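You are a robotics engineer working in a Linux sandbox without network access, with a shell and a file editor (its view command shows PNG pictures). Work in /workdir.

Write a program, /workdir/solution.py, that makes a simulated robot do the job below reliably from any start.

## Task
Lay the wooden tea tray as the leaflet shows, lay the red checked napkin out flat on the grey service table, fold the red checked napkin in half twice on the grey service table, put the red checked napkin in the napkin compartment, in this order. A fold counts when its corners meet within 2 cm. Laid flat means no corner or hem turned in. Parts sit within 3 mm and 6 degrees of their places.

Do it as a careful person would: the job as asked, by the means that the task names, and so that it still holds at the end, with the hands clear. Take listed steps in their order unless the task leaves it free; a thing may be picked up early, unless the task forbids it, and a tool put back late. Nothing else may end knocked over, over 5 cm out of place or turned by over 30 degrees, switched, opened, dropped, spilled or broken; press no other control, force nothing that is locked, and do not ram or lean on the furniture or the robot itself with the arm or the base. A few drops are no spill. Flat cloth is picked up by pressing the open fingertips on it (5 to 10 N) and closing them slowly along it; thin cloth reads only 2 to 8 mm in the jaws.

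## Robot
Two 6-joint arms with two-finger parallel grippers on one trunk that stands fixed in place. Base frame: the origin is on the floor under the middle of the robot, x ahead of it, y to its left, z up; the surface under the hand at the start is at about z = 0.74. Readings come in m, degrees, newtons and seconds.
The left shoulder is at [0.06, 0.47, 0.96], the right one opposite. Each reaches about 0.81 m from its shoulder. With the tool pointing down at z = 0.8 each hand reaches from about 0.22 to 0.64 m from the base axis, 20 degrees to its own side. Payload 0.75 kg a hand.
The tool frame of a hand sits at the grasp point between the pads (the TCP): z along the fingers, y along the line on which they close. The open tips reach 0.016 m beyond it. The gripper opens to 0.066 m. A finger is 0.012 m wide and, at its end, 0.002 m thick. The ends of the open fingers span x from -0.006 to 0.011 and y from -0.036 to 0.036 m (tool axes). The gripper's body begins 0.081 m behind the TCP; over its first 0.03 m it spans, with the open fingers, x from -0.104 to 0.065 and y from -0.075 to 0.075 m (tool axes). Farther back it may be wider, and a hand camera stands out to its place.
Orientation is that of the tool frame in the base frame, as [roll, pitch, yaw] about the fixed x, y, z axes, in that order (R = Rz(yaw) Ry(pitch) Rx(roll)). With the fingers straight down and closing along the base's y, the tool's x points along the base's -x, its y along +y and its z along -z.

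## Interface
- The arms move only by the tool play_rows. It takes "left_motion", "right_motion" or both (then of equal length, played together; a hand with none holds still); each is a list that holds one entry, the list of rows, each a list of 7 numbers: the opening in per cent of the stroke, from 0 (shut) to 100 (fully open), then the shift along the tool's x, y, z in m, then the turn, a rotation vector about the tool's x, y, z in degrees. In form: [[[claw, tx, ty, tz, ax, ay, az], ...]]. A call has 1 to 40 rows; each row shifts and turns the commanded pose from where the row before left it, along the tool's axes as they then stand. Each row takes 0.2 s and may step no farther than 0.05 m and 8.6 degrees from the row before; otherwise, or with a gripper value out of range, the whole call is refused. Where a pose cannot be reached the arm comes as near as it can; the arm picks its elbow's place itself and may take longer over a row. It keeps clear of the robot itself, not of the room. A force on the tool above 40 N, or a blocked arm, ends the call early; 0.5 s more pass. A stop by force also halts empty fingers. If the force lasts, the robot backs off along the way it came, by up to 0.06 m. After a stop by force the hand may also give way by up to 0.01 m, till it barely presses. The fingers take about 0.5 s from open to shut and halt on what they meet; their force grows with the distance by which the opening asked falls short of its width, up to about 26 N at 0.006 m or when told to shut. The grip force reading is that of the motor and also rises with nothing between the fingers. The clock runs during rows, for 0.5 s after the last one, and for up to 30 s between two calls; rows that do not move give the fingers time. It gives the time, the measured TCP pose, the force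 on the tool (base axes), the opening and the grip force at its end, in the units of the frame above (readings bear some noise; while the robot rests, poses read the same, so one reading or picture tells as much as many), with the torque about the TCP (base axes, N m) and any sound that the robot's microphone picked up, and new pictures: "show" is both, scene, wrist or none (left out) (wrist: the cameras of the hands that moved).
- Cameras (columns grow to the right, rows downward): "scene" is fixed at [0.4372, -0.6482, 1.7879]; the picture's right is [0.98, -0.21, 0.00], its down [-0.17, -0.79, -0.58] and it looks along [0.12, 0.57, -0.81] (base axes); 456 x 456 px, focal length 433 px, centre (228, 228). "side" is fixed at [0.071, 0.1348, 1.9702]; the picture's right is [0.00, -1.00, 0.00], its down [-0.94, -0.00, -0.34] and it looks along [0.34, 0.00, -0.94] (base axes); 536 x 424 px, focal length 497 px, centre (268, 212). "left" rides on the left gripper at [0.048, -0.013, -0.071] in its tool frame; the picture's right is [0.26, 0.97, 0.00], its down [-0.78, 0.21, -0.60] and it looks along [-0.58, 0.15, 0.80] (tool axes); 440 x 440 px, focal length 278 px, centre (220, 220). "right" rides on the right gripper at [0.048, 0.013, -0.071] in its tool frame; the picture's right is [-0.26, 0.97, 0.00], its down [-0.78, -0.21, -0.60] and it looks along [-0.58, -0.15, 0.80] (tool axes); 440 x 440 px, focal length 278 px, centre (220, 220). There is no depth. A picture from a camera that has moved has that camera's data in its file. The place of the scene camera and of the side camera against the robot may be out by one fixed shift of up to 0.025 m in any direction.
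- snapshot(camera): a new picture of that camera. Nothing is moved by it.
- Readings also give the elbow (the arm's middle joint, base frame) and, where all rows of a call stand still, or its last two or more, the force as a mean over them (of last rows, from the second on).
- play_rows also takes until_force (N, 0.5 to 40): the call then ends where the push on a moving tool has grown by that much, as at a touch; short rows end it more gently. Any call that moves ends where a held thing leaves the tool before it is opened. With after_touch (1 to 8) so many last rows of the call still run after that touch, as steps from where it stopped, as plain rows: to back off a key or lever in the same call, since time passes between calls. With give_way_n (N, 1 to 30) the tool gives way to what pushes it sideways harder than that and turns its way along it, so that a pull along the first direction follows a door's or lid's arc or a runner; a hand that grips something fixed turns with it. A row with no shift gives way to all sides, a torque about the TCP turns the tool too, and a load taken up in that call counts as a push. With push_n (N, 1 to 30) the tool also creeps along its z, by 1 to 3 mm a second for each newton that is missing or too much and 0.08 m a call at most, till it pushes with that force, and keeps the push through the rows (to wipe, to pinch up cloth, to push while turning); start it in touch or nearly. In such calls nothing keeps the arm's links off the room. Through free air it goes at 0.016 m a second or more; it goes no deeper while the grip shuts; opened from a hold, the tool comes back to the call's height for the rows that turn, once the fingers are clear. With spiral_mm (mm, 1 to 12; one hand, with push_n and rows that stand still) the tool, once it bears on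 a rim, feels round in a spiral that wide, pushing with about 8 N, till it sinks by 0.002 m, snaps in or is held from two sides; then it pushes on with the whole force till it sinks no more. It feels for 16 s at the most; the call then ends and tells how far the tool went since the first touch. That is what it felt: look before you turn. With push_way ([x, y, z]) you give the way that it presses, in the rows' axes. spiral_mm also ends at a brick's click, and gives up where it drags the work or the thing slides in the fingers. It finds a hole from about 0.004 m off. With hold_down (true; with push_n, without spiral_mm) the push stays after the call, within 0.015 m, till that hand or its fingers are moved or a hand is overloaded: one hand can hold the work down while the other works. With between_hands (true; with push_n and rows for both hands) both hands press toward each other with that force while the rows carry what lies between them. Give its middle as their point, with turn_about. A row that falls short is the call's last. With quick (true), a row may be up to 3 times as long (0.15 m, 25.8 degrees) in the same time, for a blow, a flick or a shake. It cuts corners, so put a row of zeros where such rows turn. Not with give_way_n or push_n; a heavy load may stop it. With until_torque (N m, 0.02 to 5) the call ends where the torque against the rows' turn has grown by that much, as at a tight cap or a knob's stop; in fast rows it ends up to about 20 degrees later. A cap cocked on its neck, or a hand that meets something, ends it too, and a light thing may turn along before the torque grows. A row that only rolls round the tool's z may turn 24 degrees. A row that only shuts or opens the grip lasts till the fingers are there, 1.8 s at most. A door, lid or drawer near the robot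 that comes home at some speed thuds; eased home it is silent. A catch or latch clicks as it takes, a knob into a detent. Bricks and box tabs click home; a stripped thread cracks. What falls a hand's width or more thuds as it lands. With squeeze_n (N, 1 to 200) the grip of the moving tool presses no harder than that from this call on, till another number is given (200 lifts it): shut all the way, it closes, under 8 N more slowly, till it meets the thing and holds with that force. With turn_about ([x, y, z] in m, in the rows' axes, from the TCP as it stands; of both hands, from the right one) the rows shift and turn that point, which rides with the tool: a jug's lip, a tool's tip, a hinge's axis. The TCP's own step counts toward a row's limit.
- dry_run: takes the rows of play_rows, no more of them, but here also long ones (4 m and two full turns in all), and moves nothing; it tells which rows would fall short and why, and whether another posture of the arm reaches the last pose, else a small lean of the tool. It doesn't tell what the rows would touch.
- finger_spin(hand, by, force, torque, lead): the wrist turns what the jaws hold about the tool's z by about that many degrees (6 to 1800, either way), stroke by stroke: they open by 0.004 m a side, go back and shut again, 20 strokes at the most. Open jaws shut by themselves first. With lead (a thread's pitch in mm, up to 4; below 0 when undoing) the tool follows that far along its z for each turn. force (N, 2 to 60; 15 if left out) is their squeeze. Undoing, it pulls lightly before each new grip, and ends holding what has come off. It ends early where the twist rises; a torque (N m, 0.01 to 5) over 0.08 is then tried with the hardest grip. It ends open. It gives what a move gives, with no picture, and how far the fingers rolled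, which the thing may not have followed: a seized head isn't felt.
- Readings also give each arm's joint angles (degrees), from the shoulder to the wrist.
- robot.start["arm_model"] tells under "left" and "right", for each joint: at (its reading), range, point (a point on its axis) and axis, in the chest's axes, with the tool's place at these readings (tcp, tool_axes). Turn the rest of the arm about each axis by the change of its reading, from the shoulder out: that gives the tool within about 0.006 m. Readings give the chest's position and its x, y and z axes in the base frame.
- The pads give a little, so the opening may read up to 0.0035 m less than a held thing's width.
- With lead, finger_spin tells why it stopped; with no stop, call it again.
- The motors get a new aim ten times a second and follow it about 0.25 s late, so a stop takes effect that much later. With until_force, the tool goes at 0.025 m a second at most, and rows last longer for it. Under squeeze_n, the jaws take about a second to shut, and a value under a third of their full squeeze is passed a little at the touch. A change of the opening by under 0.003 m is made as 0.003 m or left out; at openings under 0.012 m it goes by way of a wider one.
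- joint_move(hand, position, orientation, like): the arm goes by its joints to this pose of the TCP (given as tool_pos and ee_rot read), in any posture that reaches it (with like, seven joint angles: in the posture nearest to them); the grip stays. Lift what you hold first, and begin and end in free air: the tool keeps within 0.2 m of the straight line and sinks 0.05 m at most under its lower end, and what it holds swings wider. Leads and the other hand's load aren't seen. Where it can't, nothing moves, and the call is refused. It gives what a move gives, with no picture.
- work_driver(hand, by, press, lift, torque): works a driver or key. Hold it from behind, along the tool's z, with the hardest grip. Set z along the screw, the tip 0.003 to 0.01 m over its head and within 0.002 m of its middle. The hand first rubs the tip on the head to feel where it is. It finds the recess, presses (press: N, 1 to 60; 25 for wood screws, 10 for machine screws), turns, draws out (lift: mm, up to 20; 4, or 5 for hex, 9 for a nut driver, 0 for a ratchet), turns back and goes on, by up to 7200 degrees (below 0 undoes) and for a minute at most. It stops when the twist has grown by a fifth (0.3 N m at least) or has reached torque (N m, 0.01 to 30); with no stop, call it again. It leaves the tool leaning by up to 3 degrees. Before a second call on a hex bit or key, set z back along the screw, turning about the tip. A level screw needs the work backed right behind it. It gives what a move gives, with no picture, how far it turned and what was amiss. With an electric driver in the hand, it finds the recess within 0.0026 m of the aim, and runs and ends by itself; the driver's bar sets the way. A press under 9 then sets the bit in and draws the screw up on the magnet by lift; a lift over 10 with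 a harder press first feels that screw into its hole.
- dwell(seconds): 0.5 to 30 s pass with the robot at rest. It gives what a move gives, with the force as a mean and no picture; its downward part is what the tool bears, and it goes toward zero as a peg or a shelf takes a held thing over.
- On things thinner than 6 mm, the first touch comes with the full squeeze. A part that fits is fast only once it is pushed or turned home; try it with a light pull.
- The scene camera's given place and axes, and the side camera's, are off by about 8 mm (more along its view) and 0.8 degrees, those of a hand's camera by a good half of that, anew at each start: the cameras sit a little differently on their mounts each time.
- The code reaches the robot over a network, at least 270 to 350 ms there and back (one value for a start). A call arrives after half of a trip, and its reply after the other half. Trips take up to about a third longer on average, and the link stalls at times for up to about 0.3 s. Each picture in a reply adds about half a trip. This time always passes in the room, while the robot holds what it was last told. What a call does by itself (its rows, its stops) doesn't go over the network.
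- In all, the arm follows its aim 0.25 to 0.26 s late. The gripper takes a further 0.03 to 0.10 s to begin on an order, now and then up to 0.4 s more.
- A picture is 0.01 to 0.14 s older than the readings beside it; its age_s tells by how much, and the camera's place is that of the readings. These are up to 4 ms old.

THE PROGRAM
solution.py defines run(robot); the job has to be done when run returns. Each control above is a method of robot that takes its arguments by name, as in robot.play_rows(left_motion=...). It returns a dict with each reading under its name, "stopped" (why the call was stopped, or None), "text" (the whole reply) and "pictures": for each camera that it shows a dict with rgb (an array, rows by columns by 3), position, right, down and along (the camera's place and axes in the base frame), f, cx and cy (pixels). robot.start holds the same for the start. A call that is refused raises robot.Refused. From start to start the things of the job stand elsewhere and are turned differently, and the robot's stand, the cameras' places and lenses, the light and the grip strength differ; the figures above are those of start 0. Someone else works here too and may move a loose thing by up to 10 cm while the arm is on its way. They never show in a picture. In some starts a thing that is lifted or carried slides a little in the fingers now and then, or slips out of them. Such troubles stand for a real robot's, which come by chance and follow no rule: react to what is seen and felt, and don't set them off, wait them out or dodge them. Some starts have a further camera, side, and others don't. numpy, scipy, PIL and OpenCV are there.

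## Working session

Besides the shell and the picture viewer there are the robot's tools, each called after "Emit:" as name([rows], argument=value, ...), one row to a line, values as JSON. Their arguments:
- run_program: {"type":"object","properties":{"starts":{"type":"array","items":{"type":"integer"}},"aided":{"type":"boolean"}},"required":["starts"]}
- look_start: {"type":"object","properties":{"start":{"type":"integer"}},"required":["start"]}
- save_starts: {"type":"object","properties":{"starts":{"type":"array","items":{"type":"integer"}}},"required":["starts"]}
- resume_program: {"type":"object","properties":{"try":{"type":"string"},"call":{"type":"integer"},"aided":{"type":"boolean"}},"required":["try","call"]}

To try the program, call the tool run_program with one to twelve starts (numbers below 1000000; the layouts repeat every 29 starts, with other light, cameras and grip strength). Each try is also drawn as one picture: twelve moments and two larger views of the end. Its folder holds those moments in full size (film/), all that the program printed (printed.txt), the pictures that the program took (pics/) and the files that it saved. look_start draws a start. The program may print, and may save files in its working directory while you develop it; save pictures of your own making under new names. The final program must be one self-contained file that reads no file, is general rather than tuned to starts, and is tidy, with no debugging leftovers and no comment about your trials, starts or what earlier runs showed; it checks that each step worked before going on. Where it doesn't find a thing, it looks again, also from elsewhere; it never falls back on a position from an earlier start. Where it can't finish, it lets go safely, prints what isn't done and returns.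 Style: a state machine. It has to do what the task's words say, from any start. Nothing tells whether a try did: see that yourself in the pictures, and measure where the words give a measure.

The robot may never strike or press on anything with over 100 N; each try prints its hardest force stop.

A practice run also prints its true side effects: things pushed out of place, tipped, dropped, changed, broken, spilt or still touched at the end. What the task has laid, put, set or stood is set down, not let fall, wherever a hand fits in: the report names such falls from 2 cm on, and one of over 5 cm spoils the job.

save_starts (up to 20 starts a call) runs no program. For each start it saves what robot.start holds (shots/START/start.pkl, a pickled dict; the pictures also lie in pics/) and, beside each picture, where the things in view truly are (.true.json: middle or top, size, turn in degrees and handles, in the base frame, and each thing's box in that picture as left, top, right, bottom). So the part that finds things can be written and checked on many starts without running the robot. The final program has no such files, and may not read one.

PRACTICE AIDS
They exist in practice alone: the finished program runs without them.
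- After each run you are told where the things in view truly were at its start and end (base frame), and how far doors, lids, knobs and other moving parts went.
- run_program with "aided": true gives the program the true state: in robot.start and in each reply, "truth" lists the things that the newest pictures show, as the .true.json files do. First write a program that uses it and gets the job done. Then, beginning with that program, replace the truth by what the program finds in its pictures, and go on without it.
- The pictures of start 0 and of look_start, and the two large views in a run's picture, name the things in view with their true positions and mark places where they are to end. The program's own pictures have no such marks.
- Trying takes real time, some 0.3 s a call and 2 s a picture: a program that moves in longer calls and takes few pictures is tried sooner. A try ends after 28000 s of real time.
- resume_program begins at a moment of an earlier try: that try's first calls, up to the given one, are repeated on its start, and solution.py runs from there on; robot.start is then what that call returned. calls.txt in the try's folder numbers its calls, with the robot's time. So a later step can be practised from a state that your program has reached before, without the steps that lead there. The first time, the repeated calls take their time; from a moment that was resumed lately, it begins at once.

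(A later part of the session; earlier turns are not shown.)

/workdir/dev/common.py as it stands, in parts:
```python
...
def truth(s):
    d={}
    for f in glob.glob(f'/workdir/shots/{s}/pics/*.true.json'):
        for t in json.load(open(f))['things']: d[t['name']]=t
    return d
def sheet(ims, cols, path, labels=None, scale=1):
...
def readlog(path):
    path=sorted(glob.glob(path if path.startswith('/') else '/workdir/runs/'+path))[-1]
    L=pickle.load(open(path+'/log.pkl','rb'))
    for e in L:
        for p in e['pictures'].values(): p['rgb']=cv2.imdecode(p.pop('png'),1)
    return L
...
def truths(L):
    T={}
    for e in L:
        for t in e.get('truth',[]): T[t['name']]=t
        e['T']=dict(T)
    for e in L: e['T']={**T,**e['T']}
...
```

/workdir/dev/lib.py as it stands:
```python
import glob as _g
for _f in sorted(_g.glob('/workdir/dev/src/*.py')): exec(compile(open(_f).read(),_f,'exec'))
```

```bash
cd /workdir/dev; cat xp.py xq.py; cat ../solution.py
```

```text
"""cloth experiments"""
from lib import *
import os,sys,glob,pickle
np.set_printoptions(precision=3,suppress=True)
MOCK=os.getcwd()=='/tmp/mock'
def start_no(): 
    import re; m=re.search(r'start(\d+)',os.getcwd()); return int(m.group(1)) if m else int(sys.argv[1])
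def level_axes(forward,lean): return spin(forward)@turn([0,-lean,0])@DOWN
def tip_pose(point,R): return Pose(point-R@TIP,R)
def reaching(hand,point,R,about,tilt=0):
    for t in sorted(range(-55,56,1),key=lambda a:abs(a-tilt)):
        P=tip_pose(point,turn(about*t)@R)
        if within_reach(hand,P) and joints_of(hand,P)[2]>33: return P
    print('  NO TILT',hand,point); return tip_pose(point,R)
def pair(c,beta,sep,z,leans=(0,0),flip=False,free=True):
    c=at_height(c,TABLE_Z+z); A={'left':level_axes(beta,-leans[0]) if flip else level_axes(beta+180,leans[0]),'right':level_axes(beta,leans[1])}
    P={h:c+sg*sep/2*heading(beta) for h,sg in zip(HANDS,(1,-1))}
    return {h:reaching(h,P[h],A[h],heading(beta)) if free else tip_pose(P[h],A[h]) for h in HANDS}
def lay(end,way,beta,sep,leans0,leans1,travel,top,flip=False,low=.012):
    mix=lambda x,y,a:np.array(x)*(1-a)+np.array(y)*a
    return [pair(at_height(end,0)-way*travel*(1-a),beta,sep,low+(top-low)*b,mix(leans0,leans1,a),flip) for a,b in((0,1),(.25,.8),(.55,.48),(.8,.18),(1,0))]
class X(Job):
    def __init__(s,robot):
        super().__init__(robot); s.r=robot
    def N(s): return s.r.truth['red checked napkin']
    def C(s): return np.array(s.N()['own_corners'])
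    def snap(s,tag,cams=('side','scene')):
        s.r.tag=tag
        for c in cams:
            if c in s.r.start['pictures']: s.r.snapshot(camera=c)
        C=s.C(); d=lambda i,j:round(norm(C[i]-C[j])*1000)
        print(tag,C[:,:2].tolist(),'top',s.N()['top_z'],'open',s.N()['lies_open'],'d',[d(0,1),d(1,2),d(2,3),d(3,0),d(0,2),d(1,3)])
    def roll(s,h): return np.degrees(s.rig[h].pose.R[2,1])
    def state(s,tag,hands,stop=None):
        print(' ',tag,*['%s z%.1f r%.1f w%.1f f%.0f F%.0f |'%(h[0],(s.rig[h].pose(TIP)[2]-.74)*1000,s.roll(h),s.rig[h].opening*1000,s.rig[h].squeeze,s.rig[h].force[2]) for h in hands],(stop or '')[:70])
    def pinch(s,G,width=0.05,push=6,rows=8,tag='pinch',ff=.8):
        rig=s.rig; s.r.tag=tag
        for h in G:
            if not within_reach(h,G[h]): print('  UNREACH',h,joints_of(h,G[h]))
        st=rig.follow({h:[G[h].raised(.12),G[h].raised(.03)] for h in G},opening=width,rest=1,show=True)
        if st: print('  ST',st)
        rig.settle({h:G[h].raised(.015) for h in G},within=.0015,tries=2)
        pre={h:G[h].turned(turn(ff*heading(90+bearing(G[h].p-SHOULDERS[h]))),G[h](TIP)) for h in G}
        st=rig.follow({h:[G[h].raised(.004),pre[h].raised(-.006)] for h in G},step=.007,rest=1); s.state('down',G,st)
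        way=list(map(float,unit(sum(g.R.T@-UP for g in G.values()))))
        st=rig.grip(G,width,3,push_n=push,push_way=way); s.state('press',G,st)
        for k in range(2):
            if max(abs(s.roll(h)) for h in G)<.25: break
            R={}
            for h in G:
                ax=rig[h].pose.R.T@unit(np.cross(rig[h].pose.R[:,1],UP)); r=s.roll(h); v=-ax*(r+.2*np.sign(r))*(abs(r)>=.25)
                R[h]=[[100*width/FULL_OPENING,*(TIP-turn(v)@TIP),*v]]+2*[[100*width/FULL_OPENING]+6*[0]]
            st=rig.play(R,push_n=push,push_way=way); s.state('level',G,st)
        ramp=list(np.linspace(width,.0125,rows+1)[1:])+[0,0]
        st=rig.play({h:[[100*w/FULL_OPENING]+6*[0] for w in ramp] for h in G},push_n=push,push_way=way,show=True); s.state('shut',G,st)
        for h in G: rig[h].direction[1]=-1
        s.tips={h:rig[h].pose(TIP) for h in G}
        st=rig.follow({h:[Pose(at_height(rig[h].pose.p,G[h].p[2]+.03),G[h].R)] for h in G},opening=0,step=.008,rest=1,show=True); s.state('lifted',G,st)
        return all(rig[h].opening>.0007 for h in G)
    def keys(s,K,tag,step=.02,cams=('scene',),**kw):
        s.r.tag=tag; st=s.rig.follow({h:[k[h] for k in K] for h in K[0]},step=step,show=True,**kw); s.state(tag,K[0],st); s.snap(tag,cams)
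    def let_go(s,G,way,tag):
        rig=s.rig; s.r.tag=tag
        rig.grip(G,.022,1)
        rig.follow({h:[G[h].shifted(.012*way).raised(.006),G[h].shifted(.03*way).raised(.025),G[h].shifted(.02*way).raised(.13)] for h in G},step=.012)
    def hover(s,tag,c=(.38,.05)):
        s.r.tag=tag; P=pair(np.array(c),90,.36,.25,(0,0))
        s.rig.follow({h:[P[h]] for h in P},opening=FULL_OPENING,rest=1,show=True)
        s.snap(tag)
    def calib(s):
        for f in sorted(glob.glob(f'/workdir/runs/*_start{start_no()}/log.pkl'))[::-1]:
            try: n=[e['notes'] for e in pickle.load(open(f,'rb')) if isinstance(e,dict) and 'cal' in e.get('notes',{})][-1]
            except Exception: continue
            for h in HANDS: a=s.rig[h]; a.offsets,a.shift,p,R=n['cal'][h]; a.mount=Pose(p,R)
            s.tray=Pose(*n['tray']); s.r.note(**n); return
        if MOCK: s.tray=Pose(np.array([.44,-.28,.74]))
        s.survey(); T=s.r.truth.get('wooden tea tray')
        print('tray',(s.tray.p-T['centre'])[:2]*1000,bearing(s.tray.R[:,0])); s.r.note(cal={h:(s.rig[h].offsets,s.rig[h].shift,s.rig[h].mount.p,s.rig[h].mount.R) for h in HANDS},tray=(s.tray.p,s.tray.R))
    def see(s,tag,c=(.38,.05),cams=('side','scene')):
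        s.r.tag=tag; P=pair(np.array(c),90,.36,.25,(0,0))
        s.rig.follow({h:[P[h]] for h in P},opening=FULL_OPENING,rest=1,show=True)
        V=list(s.rig.views.values()); s.snap(tag,cams)
        if MOCK:
            import types; C=np.array([[.5,.2,.741],[.34,.2,.741],[.34,-.1,.741],[.5,-.1,.741]])
            return types.SimpleNamespace(corners=C,centre=C.mean(0),yaw=0,edge=lambda *a:.08)
        return Cloth(V)
    def sweep(s,pin,way,width=.045,push=3,tilt=3,tag='sweep'):
        """inner finger pins at pin; the outer one lies along way"""
        rig=s.rig; s.r.tag=tag; h='right'; b=bearing(way)+90
        R=turn(heading(b)*tilt)@level_axes(b,5); G=tip_pose(at_height(pin+way*width/2,TABLE_Z),R)
        rig.go(h,G.raised(.12),G.raised(.04),opening=width,rest=1,show=True); rig.settle({h:G.raised(.03)},within=.0015,tries=2)
        st=rig.go(h,G.raised(.008),G.raised(-.003),step=.007,rest=1,show=True); s.state('down',[h],st)
        down=list(map(float,R.T@-UP)); st=rig.grip([h],width,3,push_n=push,push_way=down); s.state('press',[h],st)
        ramp=np.r_[np.linspace(width,.0125,9),0.004,0.004]; d=R.T@-way
        rows=[[100*(w if w>.005 else 0)/FULL_OPENING,*(d*(a-w)/2),0,0,0] for a,w in zip(ramp,ramp[1:])]
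        st=rig.play({h:rows},push_n=push,push_way=down,show=True); s.state('shut',[h],st); rig[h].direction[1]=-1
        s.held=rig[h].pose(TIP)
        st=rig.go(h,Pose(at_height(rig[h].pose.p,G.p[2]+.025),level_axes(b,5)),opening=0,step=.008,rest=1,show=True); s.state('lifted',[h],st)
        return rig[h].opening>.0007
"""cloth experiments, second set"""
from xp import *
SPH=np.array([[0,y,-.095,.024] for y in(-.052,-.026,0,.026,.052)]+[[-.045,0,-.105,.025],[-.078,0,-.1,.03],[.048,0,-.078,.022],[0,0,-.135,.035],[0,0,-.17,.03],[0,0,-.2,.035],[0,.025,-.055,.022],[0,-.025,-.055,.022],[0,0,-.02,.02]])
def balls(h,P):
    j=joints_of(h,P); el=SHOULDERS[h]+UPPER_ARM*(spin(j[0])@turn([0,-j[1],0]))[:,0]; w=P([0,0,-.2])
    return np.r_[P(SPH[:,:3]),w+np.linspace(.15,1,7)[:,None]*(el-w)],np.r_[SPH[:,3],[.035]*7]
def clearance(A,B):
    (a,ra),(b,rb)=balls('left',A),balls('right',B); return (np.linalg.norm(a[:,None]-b,axis=2)-ra[:,None]-rb).min()
def floor_gap(h,P): a,r=balls(h,P); return (a[:,2]-r)[:11].min()-TABLE_Z
def tilted(h,point,R,about=None):
    ax=np.cross(unit(level(point-SHOULDERS[h])),UP) if about is None else about
    for t in sorted(range(-60,61),key=abs):
        P=tip_pose(point,turn(ax*t)@R)
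        if within_reach(h,P): return P
    print('  NO TILT',h,point); return tip_pose(point,R)
def see(s,tag,c=(.38,.05),cams=('scene',)):
    s.r.tag=tag; P=Span(np.array([*c,0]),90,.36,(0,0)).poses(.25)
    s.rig.follow({h:[P[h]] for h in P},opening=FULL_OPENING,rest=1,show=True)
    V=list(s.rig.views.values()); s.snap(tag,cams)
    if MOCK:
        import types; C=np.array([[.42,.2,.741],[.26,.2,.741],[.26,-.12,.741],[.42,-.12,.741]])
        return types.SimpleNamespace(corners=C,centre=C.mean(0),yaw=0,edge=lambda *a:(.08,.01))
    return Cloth(V,np.array([*c,0]))
def edges(s,span,w):
    if MOCK: return {h:(span.end(h)+.01*span.outward(h),.01) for h in HANDS}
    E=look_at_edges(s.rig,span,w); return E
def grab(s,span,w,push=6):
    rig=s.rig; G={h:span.upright(h) for h in HANDS}
    pressed=press_down(rig,G,w,push); gather(rig,HANDS,pressed)
    span=span.through(*[rig[h].pose(toe(G[h].R)) for h in HANDS])
    st=rig.follow({h:[span.pose(h,.03)] for h in HANDS},opening=0,step=.008,rest=1)
    return span if all(rig[h].opening>.0007 for h in G) else None
def fold1(s,y=.06,b=90):
    rig=s.rig; cl=see(s,'start',(.42,.05),()); C=cl.corners[np.argsort(cl.corners@heading(cl.yaw+90))]
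    span=Span(None,0,0,(8,8)).through(C[2:].mean(0),C[:2].mean(0)); span.length-=.03
    s.r.tag='pinch'; E=edges(s,span,.045); span=span.through(*[E[h][0]-.015*span.outward(h) for h in HANDS])
    span=grab(s,span,.045)
    if not span: raise Trouble('no pinch')
    end=replace(span,centre=np.array([max(.41,s.tray.p[0]-.208+.175),max(.02,s.tray.p[1]+.123+.172),0]),bearing=b,leans=(10,20))
    s.r.tag='F1 low'; rig.follow({h:[replace(span,leans=(12,18)).pose(h,.16)] for h in HANDS},step=.02)
    lay_down(rig,end,heading(b-90),.24); return see(s,'F1 done',(.38,.06),())
def sweep(s,h,pin,inward,forward,lean,roll,w=.05,push=5,via=None):
    """roll<0: outer finger lower"""
    rig=s.rig; pin=at_height(pin,TABLE_Z)
    for l in range(lean,55):
        R=facing(forward,l); G=standing_on(pin-inward*w/2,R).turned(turn(roll*np.cross(UP,inward)),pin)
        if within_reach(h,G): break
    o='left' if h=='right' else 'right'; cl=lambda P:round(1000*clearance(**dict(zip('AB',(P,rig[o].pose) if h=='left' else (rig[o].pose,P)))))
    rig.go(h,G.raised(.1).shifted(0 if via is None else via),G.raised(.04),opening=w,rest=1,show=True)
    pressed=press_down(rig,{h:G},w,push); z0=rig[h].pose(toe(R))
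    gather(rig,[h],pressed,inward); p=rig[h].pose(toe(R)); w0=rig[h].opening
    print('  sweep',h,'lean',l,'clear',cl(G),cl(G.raised(.04)),'floor',round(floor_gap(h,G)*1000),'land',np.round((z0+inward*w/2-pin)*1000,1),'shut',np.round((p-pin)*1000,1),'w',w0)
    return at_height(rig[h].pose(TIP),TABLE_Z),facing(forward,l)
def mirror(P,m,n): return P-2*((P-m)@n)*n
def report(s,tag,cam='scene'):
    s.r.tag=tag; s.r.snapshot(camera=cam); rig=s.rig; A,B=[rig[h].pose(TIP) for h in HANDS]; u=unit(level(A-B)); n=np.cross(UP,u); C=s.C()
    P=np.round(np.c_[(C-B)@u,(C-B)@n,(B-C)[:,2]]*1000).astype(int); d=np.linalg.norm(C[:,None]-C,axis=2)*1000
    print('R',tag,'sep',round(norm(A-B)*1000),'w',*[round(rig[h].opening*1e4) for h in HANDS],'|',*[','.join(map(str,p if p[2]>60 else p[:2])) for p in P],'| max',round(d.max()) if d.max()<200 else (round(d[0,3]),round(d[1,2])))
def rolled(span,h,z,want):
    P=span.upright(h,z); ax=heading(span.bearing)
    for r in sorted(range(-60,61),key=lambda r:abs(r-want)):
        Q=P.turned(turn(r*ax),span.end(h,z))
        if within_reach(h,Q): return Q
    print('  NOREACH',h,span.centre,z); return P
BASE=((.22,.152),(.148,.125),(.092,.085),(.037,.035),(0,.012))
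def lay2(s,end,way,prof=BASE,roll=0):
    sg=np.sign(np.cross(heading(end.bearing),-UP)@-way)
    K=[{h:rolled(replace(end,centre=end.centre-d*way),h,z,sg*roll*min(1,i/2)) for h in HANDS} for i,(d,z) in enumerate(prof)]
    s.rig.follow({h:[K[0][h].raised(.012),K[0][h]] for h in HANDS},step=.02,rest=1)
    st=s.rig.follow({h:[k[h] for k in K[1:]] for h in HANDS},step=.02,rest=1)
    if st: print('  STOP',st[:80])
    return K[-1]
def relift(s,end,way,back=.08):
    s.rig.follow({h:[replace(end,centre=end.centre-f*back*way).pose(h,z) for f,z in((.3,.08),(1,.17))] for h in HANDS},step=.025)
def release(s,P,way):
    s.rig.grip(HANDS,.022,1)
    s.rig.follow({h:[P[h].shifted(a*way+u*UP) for a,u in((.012,.006),(.03,.025),(.02,.13))] for h in HANDS},step=.012)
def carry(s,cl,pin,z=.05,low=.016,tilt=3):
    rig=s.rig; box=s.tray(COMPARTMENT); rig.go('left',PARKED['left'])
    way=heading(cl.yaw-90); P=cl.centre+way*(cl.edge(cl.centre,way,.015)[0]-pin)
    ok=s.sweep(P,way,tilt=tilt)
    if not ok: print('no pinch3'); return
    def one(p,z,b=0): return tip_pose(at_height(p,TABLE_Z+z),level_axes(b,5))
    Y=np.array([0,1,0]); E=one(box-(.088-pin)*Y,low); s.r.tag='C low'
    rig.go('right',one(box+.16*Y,z),one(box+.07*Y,z),one(box-.02*Y,.035),E,step=.02,rest=1)
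    rig.grip(['right'],.025,2); rig.go('right',E.shifted(-.008*Y).raised(.03),E.raised(.12),step=.012)
    s.r.tag='C done'; rig.go('right',viewpoint(rig['right'],box,.28,0,0),opening=FULL_OPENING,rest=1,show=True); rig.go('right',PARKED['right']); rel(s,'C done')
def rel(s,tag):
    s.r.tag=tag; s.r.snapshot(camera='scene'); C=s.C(); d=np.linalg.norm(C[:,None]-C,axis=2)*1000
    print('R',tag,*[','.join(map(str,p)) for p in np.round((C-C[2:].mean(0))[:,:2]*1000).astype(int)],'| max',round(d.max()),'top',s.N()['top_z'])
COMB=((.26,.158),(.17,.135),(.10,.09),(.04,.037),(0,.012))
def fold1b(s,x,y,prof=COMB,li=.012,shift=0):
    rig=s.rig; cl=see(s,'start',(.42,.05),()); C=cl.corners[np.argsort(cl.corners@heading(cl.yaw+90))]
    if not MOCK: C=s.C()[[1,2,0,3]]
    span=Span(None,0,0,(8,8)).through(C[2:].mean(0),C[:2].mean(0)); span.length-=.03; span.centre=span.centre-shift*heading(span.bearing-90)
    s.r.tag='pinch'; E=edges(s,span,.045); span=span.through(E['left'][0]-li*span.outward('left'),E['right'][0]-.012*span.outward('right'))
    span=grab(s,span,.045)
    if not span: raise Trouble('no pinch')
    end=replace(span,centre=np.array([x,y,0]),bearing=90,leans=(10,20)); way=heading(0)
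    rig.follow({h:[replace(span,leans=(12,18)).pose(h,.17)] for h in HANDS},step=.02)
    P=lay2(s,end,way,prof); report(s,'F1 low'); release(s,P,way)
def double(s,outer,n,w,drop,push,nudge,lean=10,extra=0):
    """outer: where the outer finger's pad lands; n: inward; drop: outer finger lower by"""
    rig=s.rig; h='right'; R=facing(bearing(n)-90,lean); ax=np.cross(UP,n)
    inner=at_height(outer+w*n,TABLE_Z+.001); flat=standing_on(inner-w/2*n,R)
    G=flat.turned(turn(-np.degrees(drop/w)*ax),inner)
    rig.go(h,G.raised(.04).shifted(-nudge*n),opening=w)
    if nudge>0:
        A=flat.turned(turn(3*ax),inner); pressed=press_down(rig,{h:A.shifted(-nudge*n)},w,3)
        for k in range(2):
            err=(A.p-rig[h].pose.p)@n
            if err>.001: rig.go(h,rig[h].pose.shifted((err+.001)*n),step=.005,rest=1,**pressed)
        P=rig[h].pose; pressed['push_n']=push
        rig.go(h,P.turned(G.R@P.R.T,P(toe(R))+w/2*n),rest=1,**pressed); level_fingers(rig,{h:G},pressed)
    else: pressed=press_down(rig,{h:G},w,push)
    p0=rig[h].pose(toe(R)); roll=np.degrees(rig[h].pose.R[2,1]); s.r.snapshot(camera=h)
    gather(rig,[h],pressed,n*(1+extra)); p1=rig[h].pose(toe(R)); w1=rig[h].opening
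    rig.go(h,standing_on(at_height(p1,TABLE_Z+.04),R),opening=0,step=.01,rest=1,show=True)
    return R,p1,'land %.1f z%.1f roll %.1f inner moved %.1f w %.1f/%.1f'%((p0-w/2*n-outer)@n*1000,(p0[2]-.74)*1000,roll,((p1-p0)@n+w1/2-w/2)*1000,w1*1000,rig[h].opening*1000)
import sys; sys.path.insert(0,'/workdir/dev')
from harness import wrap as hwrap
from xq import *
def main(robot):
    s=X(robot); s.calib(); rig=s.rig; k=start_no(); i=[8,9,15,17,21,25,37,38,44,46,50,54].index(k)
    fold1b(s,max(.42,s.tray.p[0]-.208+.19),.085); rig.go('left',PARKED['left']); rel(s,'F1 done')
    sets=[(.035,.001,6,.009),(.035,.002,6,.009),(.035,.001,12,.009),(.045,.0015,10,.009),(.035,.002,12,.013),(.035,.0003,10,.013),(.028,.001,10,.009),(.045,.003,8,.013),(.035,.0015,10,0),(.045,0,22,None)]
    for j in range(5):
        w,drop,push,want=sets[(i*3+j*7)%10 if j else i%9]; C=s.C(); n=unit(level(C[3]-C[2])); e=np.cross(n,UP); E=(C[1]-C[2])@n
        base=C[2]+e*(max(0,(C[1]-C[2])@e)+.011); nudge=np.clip(want-E,0,.016) if want else 0
        outer=base+n*(.0065 if want else .0045 if want==0 else max(E,0)+.008); s.r.tag=f'T{j}'
        R,p1,txt=double(s,outer,n,w,drop,push,nudge if nudge>.001 else 0); D=s.C()
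        print('T w%.0f drop%.1f push%d want%s E%.0f,%.0f nudge%.0f'%(w*1000,drop*1000,push,want,E*1000,(C[1]-C[2])@e*1000,nudge*1000),txt,'z top %.0f low %.0f'%((D[1,2]-.74)*1000,(D[2,2]-.74)*1000),'far',np.round((D-C)[[0,3]]@n*1000))
        back=standing_on(at_height(p1-.012*n,TABLE_Z+.008),R); rig.go('right',back,step=.015); rig.grip(['right'],.035,1)
        rig.go('right',back.shifted(-.015*n).raised(.012),back.shifted(-.02*n).raised(.10),step=.02,show=True)
    print('done')
run=hwrap(main)
```

```bash
cd /workdir/dev; cat common.py harness.py mock.py lib.py show.py zoom.py
```

```text
import pickle, json, glob, os, numpy as np, cv2
from PIL import Image, ImageDraw
def load(s):
    return pickle.load(open(f'/workdir/shots/{s}/start.pkl','rb'))
def truth(s):
    d={}
    for f in glob.glob(f'/workdir/shots/{s}/pics/*.true.json'):
        for t in json.load(open(f))['things']: d[t['name']]=t
    return d
def sheet(ims, cols, path, labels=None, scale=1):
    ims=[np.asarray(i) for i in ims]
    ims=[np.dstack([i]*3) if i.ndim==2 else i for i in ims]
    if scale!=1: ims=[cv2.resize(i,None,fx=scale,fy=scale,interpolation=cv2.INTER_CUBIC if scale>1 else cv2.INTER_AREA) for i in ims]
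    h=max(i.shape[0] for i in ims); w=max(i.shape[1] for i in ims)
    rows=(len(ims)+cols-1)//cols
    S=np.zeros((rows*h,cols*w,3),np.uint8)
    for k,i in enumerate(ims):
        r,c=divmod(k,cols); S[r*h:r*h+i.shape[0],c*w:c*w+i.shape[1]]=i
        if labels: cv2.putText(S,str(labels[k]),(c*w+4,r*h+16),0,0.55,(255,255,0),1,cv2.LINE_AA)
    Image.fromarray(S).save(path)
def proj(p,X):
    d=np.asarray(X,float)-p['position']; z=d@p['along']
    return np.stack([p['cx']+p['f']*(d@p['right'])/z,p['cy']+p['f']*(d@p['down'])/z],-1)
def back(p,uv,z):
    uv=np.asarray(uv,float)
    d=np.asarray(p['along'])+((uv[...,0:1]-p['cx'])*p['right']+(uv[...,1:2]-p['cy'])*p['down'])/p['f']
    return p['position']+d*((z-p['position'][2])/d[...,2:3])
def circ(c,r,z,n=64):
    a=np.linspace(0,2*np.pi,n,endpoint=False); return np.stack([c[0]+r*np.cos(a),c[1]+r*np.sin(a),np.full(n,z)],1)
def crop(im,c,h,k,gain=1.0):
    M=np.array([[k,0,(h-c[0])*k],[0,k,(h-c[1])*k]],float)
    o=cv2.warpAffine(im,M,(int(2*h*k),int(2*h*k)),flags=cv2.INTER_CUBIC)
    return np.clip(o*gain,0,255).astype(np.uint8),(lambda uv:(np.asarray(uv)-c+h)*k)
def dots(im,uv,col=(255,255,0),r=1):
    for u in np.asarray(uv).reshape(-1,2):
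        if np.all(np.abs(u)<1e4): cv2.circle(im,(int(round(u[0]*16)),int(round(u[1]*16))),r*16,col,-1,cv2.LINE_AA,4)
def ortho(p,x0,x1,y0,y1,z,res=0.001):
    """rows: x falling, columns: y falling (as the robot sees it)"""
    X,Y=np.meshgrid(np.arange(x1,x0,-res),np.arange(y1,y0,-res),indexing='ij')
    uv=proj(p,np.stack([X,Y,np.full_like(X,z)],-1)).astype(np.float32)
    return cv2.remap(p['rgb'],uv[...,0]-0.5,uv[...,1]-0.5,cv2.INTER_CUBIC)
def readlog(path):
    path=sorted(glob.glob(path if path.startswith('/') else '/workdir/runs/'+path))[-1]
    L=pickle.load(open(path+'/log.pkl','rb'))
    for e in L:
        for p in e['pictures'].values(): p['rgb']=cv2.imdecode(p.pop('png'),1)
    return L
np.set_printoptions(precision=4,suppress=True,linewidth=200)
from scipy.spatial.transform import Rotation as _Rot
def views(L,lib,h):
    """calibrated views of a log: [(entry, View, tool)]"""
    Pose,View=lib['Pose'],lib['View']
    tool=lambda e:Pose(np.array(e[h+'_tool_pos']),_Rot.from_euler('xyz',e[h+'_ee_rot'],degrees=True).as_matrix())
    es=[e for e in L if h in e['pictures']]
    best=None
    for e in [e for e in es if e[h+'_grip_width']>.0655][:4]:
        m=tool(e).inverse()@View(e['pictures'][h]).camera; m.R=_Rot.from_matrix(m.R).as_matrix()
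        r=lib['locate_camera'](e['pictures'][h],m,0.066)
        if best is None or r[1]>best[1]: best=r
    out=[]
    for e in es:
        v=View(e['pictures'][h],tool(e)@best[0]); lib['hide_fingers'](v,tool(e),e[h+'_grip_width']); out.append((e,v,tool(e)))
    return out
def truths(L):
    T={}
    for e in L:
        for t in e.get('truth',[]): T[t['name']]=t
        e['T']=dict(T)
    for e in L: e['T']={**T,**e['T']}
def draw(v,pts,k=1,gain=1.3,c=None,h=220,mask=False):
    im=v.rgb.copy()
    if mask: im[...,2]=np.where(v.clear<.5,np.maximum(im[...,2],90),im[...,2])
    im,T=crop(im,np.array([220,220]) if c is None else c,h,k,gain)
    for P,col in zip(pts,[(255,255,0),(0,255,255),(255,0,255),(0,255,0)]*5): dots(im,T(v.project(P)),col)
    return im
def scatter(x,y,c=None,w=260,h=220,title=''):
    im=np.full((h,w,3),255,np.uint8); x=np.asarray(x,float); y=np.asarray(y,float); c=np.zeros(len(x),int) if c is None else np.asarray(c,int)
    x0,x1,y0,y1=x.min(),x.max(),y.min(),y.max(); U=lambda a:10+(a-x0)/(x1-x0+1e-12)*(w-20); V=lambda b:h-16-(b-y0)/(y1-y0+1e-12)*(h-36)
    cv2.line(im,(0,int(V(0))),(w,int(V(0))),(200,200,200)); cv2.line(im,(int(np.clip(U(0),-9,w+9)),0),(int(np.clip(U(0),-9,w+9)),h),(200,200,200))
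    for a,b,k in zip(x,y,c): cv2.circle(im,(int(U(a)),int(V(b))),1,[(220,0,0),(0,0,220),(0,160,0),(200,0,200),(0,0,0)][k%5],-1)
    cv2.putText(im,'%s y %.3g..%.3g'%(title,y0,y1),(2,12),0,.4,(0,0,0)); cv2.putText(im,'x %.3g..%.3g'%(x0,x1),(2,h-3),0,.4,(0,0,0)); cv2.rectangle(im,(0,0),(w-1,h-1),(0,0,0))
    return im
def rig_of(L,lib):
    class R_: pass
    r=R_(); r.start=L[0]
    if 'left' not in L[0]['pictures'] or 'right' not in L[0]['pictures']:
        r.start=dict(L[0],pictures={h:next(e for e in L if h in e['pictures'])['pictures'][h] for h in('left','right')})
    rig=lib['Rig'](r); ns=[e['notes'] for e in L if 'cal' in e.get('notes',{})]
    if ns:
        for h in ('left','right'): a=rig[h]; a.offsets,a.shift,p,R=ns[-1]['cal'][h]; a.mount=lib['Pose'](p,R)
        rig.tray=lib['Pose'](*ns[-1]['tray'])
    return rig
"""Development only: records every reply of the robot."""
import pickle, time, sys, traceback, numpy as np, cv2
class Rec:
    def __init__(s,robot):
        s._r=robot; s.truth={}; s.fresh={}; s.start=robot.start; s.Refused=robot.Refused; s.log=[]; s.tag='start'; s.n=0; s.last=robot.start
        s._add('start',{},robot.start,0)
    def _add(s,name,kw,r,dt):
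        e={k:v for k,v in r.items() if k!='pictures'}
        e['pictures']={c:dict({k:v for k,v in p.items() if k!='rgb'},png=cv2.imencode('.png',p['rgb'],[cv2.IMWRITE_PNG_COMPRESSION,1])[1]) for c,p in r.get('pictures',{}).items()}
        e.update(call=name,kw=kw,tag=s.tag,real=dt,n=s.n)
        if name=='snapshot':
            for k,v in s.last.items():
                if k not in e: e[k]=v
        else: s.last={k:v for k,v in r.items() if k not in('pictures','truth')}
        if 'truth' in r: s.truth={**s.truth,**{t['name']:t for t in r['truth']}}; s.fresh={t['name']:t for t in r['truth']}
        s.log.append(e)
    def note(s,**kw): s.log[-1].setdefault('notes',{}).update(kw)
    def __getattr__(s,name):
        f=getattr(s._r,name)
        def g(**kw):
            t=time.time(); r=f(**kw); s.n+=1; s._add(name,kw,r,time.time()-t); return r
        return g
    def save(s): pickle.dump(s.log,open('log.pkl','wb'))
def wrap(fn):
    def run(robot):
        r=Rec(robot); out=sys.stdout; f=open('out.txt','w'); sys.stdout=f; t=time.time()
        try: fn(r)
        except Exception: traceback.print_exc(file=f); traceback.print_exc(file=out)
        finally:
            sys.stdout=out; f.close(); r.save()
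            L=open('out.txt').read().strip().split('\n'); print(L[-1][:200],'| real %.0f'%(time.time()-t))
    return run
"""Smoke test: perfect arms, start pictures only."""
import sys, runpy, os, copy
from common import *
from scipy.spatial.transform import Rotation as Rot
class Refused(Exception): pass
class Mock:
    Refused=Refused
    def __init__(s,k):
        k%=29; s.start=load(k); s.start["truth"]=list(truth(k).values()); s.s=dict(s.start); s.n=0
        s.cam={h:None for h in('left','right')}
    def reply(s,cams):
        r={k:v for k,v in s.s.items() if k!='arm_model'}; r['pictures']={c:s.start['pictures'][c] for c in cams}; r['text']='time'; s.n+=1
        assert s.n<3000
        return r
    def play_rows(s,left_motion=None,right_motion=None,show='none',**kw):
        import json; json.dumps([left_motion,right_motion,kw]); moved=[]
        if left_motion and right_motion: assert len(left_motion[0])==len(right_motion[0])
        for h,m in(('left',left_motion),('right',right_motion)):
            if not m: continue
            moved.append(h); assert 1<=len(m[0])<=40,len(m[0])
            p=np.array(s.s[h+'_tool_pos']); R=Rot.from_euler('xyz',s.s[h+'_ee_rot'],degrees=True)
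            for r in m[0]:
                assert 0<=r[0]<=100 and np.linalg.norm(r[1:4])<=0.05 and np.linalg.norm(r[4:])<=8.6,r
                p=p+R.apply(r[1:4]); R=R*Rot.from_rotvec(r[4:],degrees=True)
            s.s[h+'_tool_pos']=list(p); s.s[h+'_ee_rot']=list(R.as_euler('xyz',degrees=True)); s.s[h+'_grip_width']=max(r[0]*0.00066,0.002)
        s.s['time']+=0.2*len(m[0] if m else left_motion[0])+0.8
        return s.reply({'none':[],'wrist':moved,'both':moved+['scene'],'scene':['scene']}[show])
    def snapshot(s,camera): return s.reply([camera])
    def dwell(s,seconds): return s.reply([])
    def joint_move(s,hand,position,orientation,like=None):
        s.s[hand+'_tool_pos']=list(position); s.s[hand+'_ee_rot']=list(orientation); return s.reply([])
os.makedirs('/tmp/mock',exist_ok=True); os.chdir('/tmp/mock')
m=Mock(int(sys.argv[1]) if len(sys.argv)>1 else 0); runpy.run_path('/workdir/solution.py')['run'](m); print('calls',m.n,'time',m.s['time'])
import glob as _g
for _f in sorted(_g.glob('/workdir/dev/src/*.py')): exec(compile(open(_f).read(),_f,'exec'))
"""show.py RUN cam tag1,tag2 starts... : sheet of snapshots"""
import sys
from common import *
run,cam,tags=sys.argv[1:4]; ims=[]; lab=[]; tags=tags.split(',')
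for s in sys.argv[4:]:
    L=readlog(f'{run}_start{s}')
    for t in tags:
        c=cam
        if ':' in t: c,t=t.split(':')
        k=-1
        if '#' in t: t,k=t.split('#'); k=int(k)
        es=[e for e in L if e['tag']==t and c in e['pictures']]
        if not es: ims.append(np.zeros((10,10,3),np.uint8)); lab.append(''); continue
        p=es[min(k,len(es)-1)]['pictures'][c]
        if c=='side': im=ortho(p,.17,.66,-.19,.39,.745,.0018)
        elif c=='scene':
            u=proj(p,[.42,.07,.8]); d=np.linalg.norm(p['position']-[.42,.07,.8]); h=p['f']*.27/d; im=crop(p['rgb'],u,h,150/h)[0]
        else: im=cv2.resize(p['rgb'],(300,300),interpolation=cv2.INTER_AREA)
        ims.append(np.clip(im*(110/max(im.mean(),40))**.7,0,255).astype(np.uint8)); lab.append(f'{s} {t}')
sheet(ims,len(tags) if len(tags)>2 else 4 if len(tags)==2 else 5,'/workdir/view/a.png',lab)
"""zoom.py RUN tags starts: ortho crops round the napkin from the wrist cameras"""
import sys
from common import *
from lib import *
run,tags=sys.argv[1:3]; ims=[]; lab=[]; tags=tags.split(',')
for s in sys.argv[3:]:
    L=readlog(f'{run}_start{s}'); truths(L); rig=rig_of(L,globals())
    for t in tags:
        h,t=t.split(':'); es=[e for e in L if e['tag']==t and h in e['pictures']]
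        if not es: ims.append(np.zeros((9,9,3),np.uint8)); lab.append(''); continue
        e=es[-1]; rig[h].read(e); v=rig[h].view(e['pictures'][h]); N=e['T']['red checked napkin']; C=np.array(N['own_corners']); c=np.array(N['centre'])
        P=Plan(c[:2]-.125,c[:2]+.125,.00085,c[2]-.003); im=np.dstack([P.laid(v,v.rgb[...,k].astype(np.float32)) for k in range(3)])
        im=np.clip(im*(115/im.mean())**.8,0,255).astype(np.uint8)
        for k,col in enumerate([(255,255,0),(0,255,0),(0,255,255),(80,80,255)]): dots(im,P.cells(v.on_plane(v.project(C[k]),P.low[2]))[::-1],col,3)
        ims.append(im[::-1,::-1]); lab.append(f'{s} {t}')
        if h=='left' or t=='C done': print(s,t,np.round((C-C.mean(0))*1000).astype(int).tolist())
sheet(ims,6,'/workdir/view/a.png',lab)
```

View /workdir/start0/pics/000_scene.png

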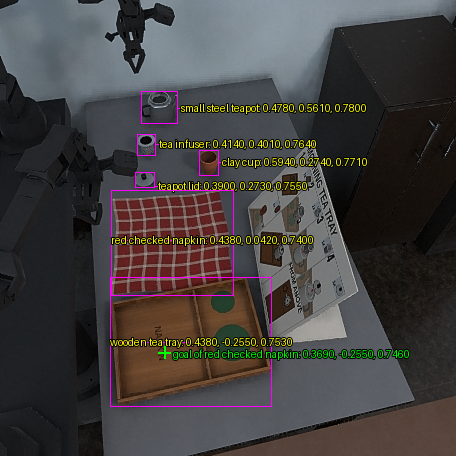

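```bash
cd /workdir/dev; python3 -c "
from common import *
L=readlog('006_start40'); truths(L)
for e in L:
    if e['pictures']: print(e['n'],e['tag'],list(e['pictures']),e['left_tool_pos'],e['left_ee_rot'])
for k,v in L[0]['T'].items(): print(k,v)
"; cat ../runs/006_start40/solution.py | head -60
```

```text
0 start ['scene', 'right', 'left', 'side'] [0.4406, 0.3783, 1.027] [179.8, -0.7, 179.8]
1 survey ['scene', 'right', 'left'] [0.3361, 0.3987, 1.0787] [179.9, -14.9, 179.9]
2 survey ['side'] [0.3361, 0.3987, 1.0787] [179.9, -14.9, 179.9]
3 survey ['right', 'left'] [0.4161, 0.3306, 1.0511] [180.0, -0.5, 180.0]
4 survey ['right', 'left'] [0.42, 0.5183, 1.0467] [-179.6, -0.5, -179.7]
6 small steel teapot ['right', 'left'] [0.4798, 0.3667, 0.931] [-179.9, -0.4, 164.7]
7 small steel teapot ['right', 'left'] [0.5253, 0.3555, 0.8687] [179.9, -0.2, -170.6]
8 small steel teapot ['right', 'left'] [0.5292, 0.3518, 0.8683] [179.9, -0.2, -164.9]
10 tea infuser ['right', 'left'] [0.343, 0.3931, 0.8974] [-179.9, -0.2, 149.2]
11 tea infuser ['right', 'left'] [0.3745, 0.3763, 0.8612] [180.0, 0.0, 166.1]
12 tea infuser ['right', 'left'] [0.3772, 0.373, 0.8613] [-180.0, 0.2, 170.9]
14 teapot lid ['right', 'left'] [0.2333, 0.2737, 0.8797] [179.7, -0.4, 73.0]
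15 teapot lid ['right', 'left'] [0.2, 0.2104, 0.8594] [179.2, 0.2, 166.4]
16 teapot lid ['right', 'left'] [0.2192, 0.2335, 0.8585] [179.5, -0.4, 94.6]
18 clay cup ['right', 'left'] [0.2272, 0.4355, 0.9133] [-180.0, 0.8, 157.7]
19 clay cup ['right', 'left'] [0.2617, 0.4334, 0.861] [-180.0, 0.2, 157.6]
20 clay cup ['right', 'left'] [0.2639, 0.4364, 0.8604] [-179.9, 0.1, 148.5]
small steel teapot {'name': 'small steel teapot', 'centre': [0.554, 0.366, 0.78], 'size': [0.137, 0.08, 0.08], 'yaw': 119.0, 'tilt': 0, 'foot_top_z': [0.74, 0.82]}
tea infuser {'name': 'tea infuser', 'centre': [0.407, 0.376, 0.764], 'size': [0.058, 0.058, 0.048], 'yaw': -174.0, 'tilt': 0, 'foot_top_z': [0.74, 0.788]}
teapot lid {'name': 'teapot lid', 'centre': [0.228, 0.207, 0.755], 'size': [0.058, 0.058, 0.03], 'yaw': -99.0, 'tilt': 0, 'foot_top_z': [0.74, 0.77]}
clay cup {'name': 'clay cup', 'centre': [0.293, 0.43, 0.771], 'size': [0.057, 0.056, 0.062], 'yaw': -39.0, 'tilt': 0, 'foot_top_z': [0.74, 0.802]}
red checked napkin {'name': 'red checked napkin', 'centre': [0.421, 0.075, 0.74], 'corners': [[0.624, 0.174, 0.741], [0.322, 0.29, 0.741], [0.212, -0.014, 0.741], [0.514, -0.13, 0.741]], 'top_z': 0.742, 'own_corners': [[0.322, 0.29, 0.741], [0.212, -0.014, 0.741], [0.514, -0.13, 0.741], [0.624, 0.174, 0.741]], 'lies_open': 1.0}
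grey service table {'name': 'grey service table', 'top': [0.52, 0.04, 0.74], 'size': [1.18, 0.68], 'yaw': -90.0}
napkin compartment {'name': 'napkin compartment', 'top': [0.319, -0.305, 0.746], 'size': [0.232, 0.2], 'yaw': -90.0}
wooden tea tray {'name': 'wooden tea tray', 'centre': [0.388, -0.305, 0.753], 'size': [0.246, 0.352, 0.026], 'yaw': -90.0, 'tilt': 0, 'foot_top_z': [0.74, 0.766]}
tea tray leaflet {'name': 'tea tray leaflet', 'centre': [0.698, -0.271, 0.873], 'size': [0.42, 0.193, 0.265], 'yaw': -88.0, 'tilt': 0, 'foot_top_z': [0.74, 1.005]}
import sys; sys.path.insert(0,'/workdir/dev')
from probe_base import *
from harness import wrap
from kin0 import ik
SH={'left':np.array([0.06,0.47]),'right':np.array([0.06,-0.47])}
def pose(h,p,yawrel,lean):
    d=np.array(p[:2])-SH[h]; a=np.degrees(np.arctan2(d[1],d[0])); d/=np.linalg.norm(d)
    return Rot.from_rotvec(np.array([d[1],-d[0],0])*lean,degrees=True).as_matrix()@Rz(a+yawrel)@DOWN
def view(h,target,dist,yawrel,lean):
    for l in range(lean,60,3):
        R=pose(h,target,yawrel,l)
        p=np.array(target)+R@(-np.array([-0.50,0.15 if h=='left' else -0.15,0.85]))*dist
        q,d=ik(h,p,R)
        if d<0.57 and q[4]<115 and q[1]>22: break
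    return p,R
def main(robot):
    p=P(robot); T=robot.truth; rng=np.random.default_rng(int(robot.start['left_tool_pos'][0]*1e4))
    def go(L,R,tag,**kw):
        robot.tag=tag
        t={}
        if L is not None: t['left']=[L]
        if R is not None: t['right']=[R]
        p.go2(t,tag,step=0.04,**kw); robot.note(cmd=dict(p.cmd))
    up=lambda pr,z:(np.array([pr[0][0],pr[0][1],max(z,pr[0][2])]),pr[1])
    go(([0.33,0.40,1.08],Ry(15)@DOWN),([0.30,-0.33,1.05],Ry(12)@DOWN),'survey',show='both')
    robot.snapshot(camera='side') if 'side' in robot.start['pictures'] else 0
    tray=np.array(T['wooden tea tray']['centre']) if 'wooden tea tray' in T else np.array([0.488,-0.305,0.753])
    go(([0.42,0.33,1.05],DOWN),(tray+[-0.05,0,0.22],DOWN),'survey',show='wrist')
    go(([0.42,0.52,1.05],DOWN),(tray+[-0.02,0.02,0.15],Rz(25)@DOWN),'survey',show='wrist')
    names=['small steel teapot','tea infuser','teapot lid','clay cup']
    for k,n in enumerate(names):
        if n not in robot.truth: continue
        o=np.array(robot.truth[n]['centre']); o[2]=robot.truth[n]['foot_top_z'][1]
        for j,(dist,claw) in enumerate(((0.13,100),(0.055,100),(0.055,rng.choice([30,60])))):
            yl=rng.uniform(-50,50) if j<2 else rng.uniform(-100,100)
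            tgt=tray+[0.09+rng.uniform(-.02,.0),rng.uniform(-0.04,0.05),0]
            Lp=view('left',o,dist,yl,0)
            if j==0: go(up(p.cmd['left'],0.92),None,'up')
            go(up(Lp,0.86),view('right',tgt,rng.uniform(0.10,0.2),rng.uniform(-60,40),int(rng.uniform(0,15))),n,claw=claw,show='wrist')
    go(up(p.cmd['left'],0.92),None,'up')
    a=np.array([0.45,0.35,0.88]); b=tray+[0.09,-0.03,0.09]
    RL,RR=pose('left',a,0,0),pose('right',b,0,8)
    go((a+[0,0,0.04],RL),(b+[0,0,0.04],RR),'pre',claw=100); go((a,RL),(b,RR),'pre')
    for ax in range(3):
        for sg in(1,-1):
            for i in range(6):
                d=np.eye(3)[ax]*sg*0.002; a=a+d; b=b+d
                go((a,RL),(b,RR),'step')
run=wrap(main)
```

```bash
cd /workdir/dev; python3 -c "
from common import *
for k in range(29):
    T=truth(k); s='%2d tray %s'%(k,np.round(T['wooden tea tray']['centre'][:2],3))
    for n in ('small steel teapot','tea infuser','teapot lid','clay cup'):
        t=T.get(n)
        s+=' | %s'%(np.round(t['centre'][:2],2) if t else None)
        if n[0]=='s' and t: s+=' %4.0f'%t.get('yaw',t.get('turn',0))
    t=T.get('tea tray leaflet'); s+=' L %s'%(np.round(t['centre'][:2],2) if t else None)
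    print(s)
"
```

```text
 0 tray [ 0.438 -0.255] | [0.48 0.56] -167 | [0.41 0.4 ] | [0.39 0.27] | [0.59 0.27] L None
 1 tray [ 0.438 -0.305] | [0.58 0.38] -118 | [0.39 0.27] | [0.5  0.22] | [0.33 0.46] L None
 2 tray [ 0.388 -0.305] | [0.5  0.24] -171 | [0.29 0.22] | [0.29 0.35] | [0.43 0.38] L [ 0.7  -0.18]
 3 tray [ 0.488 -0.305] | [0.76 0.45]  132 | [0.44 0.35] | [0.54 0.22] | [0.58 0.33] L None
 4 tray [ 0.388 -0.305] | [0.67 0.23]  164 | [0.43 0.2 ] | [0.31 0.28] | [0.29 0.39] L [ 0.71 -0.1 ]
 5 tray [ 0.438 -0.255] | [0.54 0.49] -147 | [0.45 0.29] | [0.65 0.27] | [0.31 0.29] L [ 0.74 -0.15]
 6 tray [ 0.438 -0.255] | [0.63 0.41] -107 | [0.37 0.42] | [0.5  0.43] | [0.44 0.27] L None
 7 tray [ 0.388 -0.305] | [0.44 0.27]  -73 | [0.31 0.29] | [0.45 0.4 ] | [0.69 0.26] L None
 8 tray [ 0.388 -0.305] | [0.56 0.44]   32 | [0.29 0.39] | [0.39 0.44] | [0.42 0.32] L None
 9 tray [ 0.438 -0.255] | [0.53 0.53] -125 | [0.42 0.31] | [0.28 0.34] | [0.36 0.52] L None
10 tray [ 0.388 -0.305] | [0.67 0.23]   18 | [0.47 0.21] | [0.39 0.38] | [0.51 0.35] L None
11 tray [ 0.388 -0.305] | [0.55 0.37]  119 | [0.41 0.38] | [0.23 0.21] | [0.29 0.43] L [ 0.7  -0.27]
12 tray [ 0.388 -0.255] | [0.33 0.48]  155 | [0.49 0.34] | [0.37 0.28] | [0.28 0.37] L None
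13 tray [ 0.388 -0.305] | [0.62 0.29]   59 | [0.48 0.29] | [0.39 0.47] | [0.25 0.27] L None
14 tray [ 0.438 -0.255] | [0.46 0.45]  -82 | [0.29 0.39] | [0.43 0.31] | [0.32 0.49] L [ 0.76 -0.06]
15 tray [ 0.438 -0.255] | [0.59 0.38] -140 | [0.34 0.33] | [0.46 0.4 ] | [0.44 0.55] L None
16 tray [ 0.388 -0.305] | [0.46 0.46]   22 | [0.44 0.28] | [0.23 0.31] | [0.35 0.31] L [ 0.72 -0.08]
17 tray [ 0.438 -0.255] | [0.6  0.32]  -82 | [0.39 0.35] | [0.37 0.52] | [0.5 0.6] L None
18 tray [ 0.438 -0.255] | [0.5  0.48]   83 | [0.48 0.28] | [0.44 0.61] | [0.3  0.31] L None
19 tray [ 0.438 -0.305] | [0.49 0.3 ]  102 | [0.3  0.37] | [0.37 0.23] | [0.47 0.53] L None
20 tray [ 0.388 -0.305] | [0.46 0.22]    3 | [0.39 0.43] | [0.3  0.38] | [0.39 0.33] L None
21 tray [ 0.438 -0.255] | [0.55 0.51]   -7 | [0.47 0.34] | [0.63 0.29] | [0.29 0.48] L None
22 tray [ 0.438 -0.255] | [0.68 0.43]  -37 | [0.37 0.28] | [0.54 0.4 ] | [0.38 0.42] L [ 0.74 -0.13]
23 tray [ 0.388 -0.305] | [0.44 0.4 ] -125 | [0.39 0.24] | [0.24 0.29] | [0.26 0.4 ] L [ 0.74 -0.15]
24 tray [ 0.388 -0.305] | [0.59 0.44]   53 | [0.51 0.29] | [0.34 0.27] | [0.45 0.42] L [ 0.7  -0.17]
25 tray [ 0.438 -0.255] | [0.62 0.44]   65 | [0.49 0.32] | [0.32 0.31] | [0.49 0.58] L NoneTraceback (most recent call last):
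  File "<string>", line 4, in <module>
    T=truth(k); s='%2d tray %s'%(k,np.round(T['wooden tea tray']['centre'][:2],3))
                                            ~^^^^^^^^^^^^^^^^^^^
KeyError: 'wooden tea tray'
```

```bash
cd /workdir/dev; python3 -c "
from common import *
ims=[];lab=[]
for s in (40,44,53):
    L=readlog(f'006_start{s}')
    es=[e for e in L if 'left' in e['pictures'] and e['tag'] not in('start',)]
    for e in [es[0]]+[e for e in es if e['tag']!='survey'][0::3]:
        im=e['pictures']['left']['rgb']; ims.append(im); lab.append(f'{s} {e[\"tag\"]}')
sheet(ims,5,'/workdir/view/a.png',lab,scale=.85)
"
```

```text
(no output)
```

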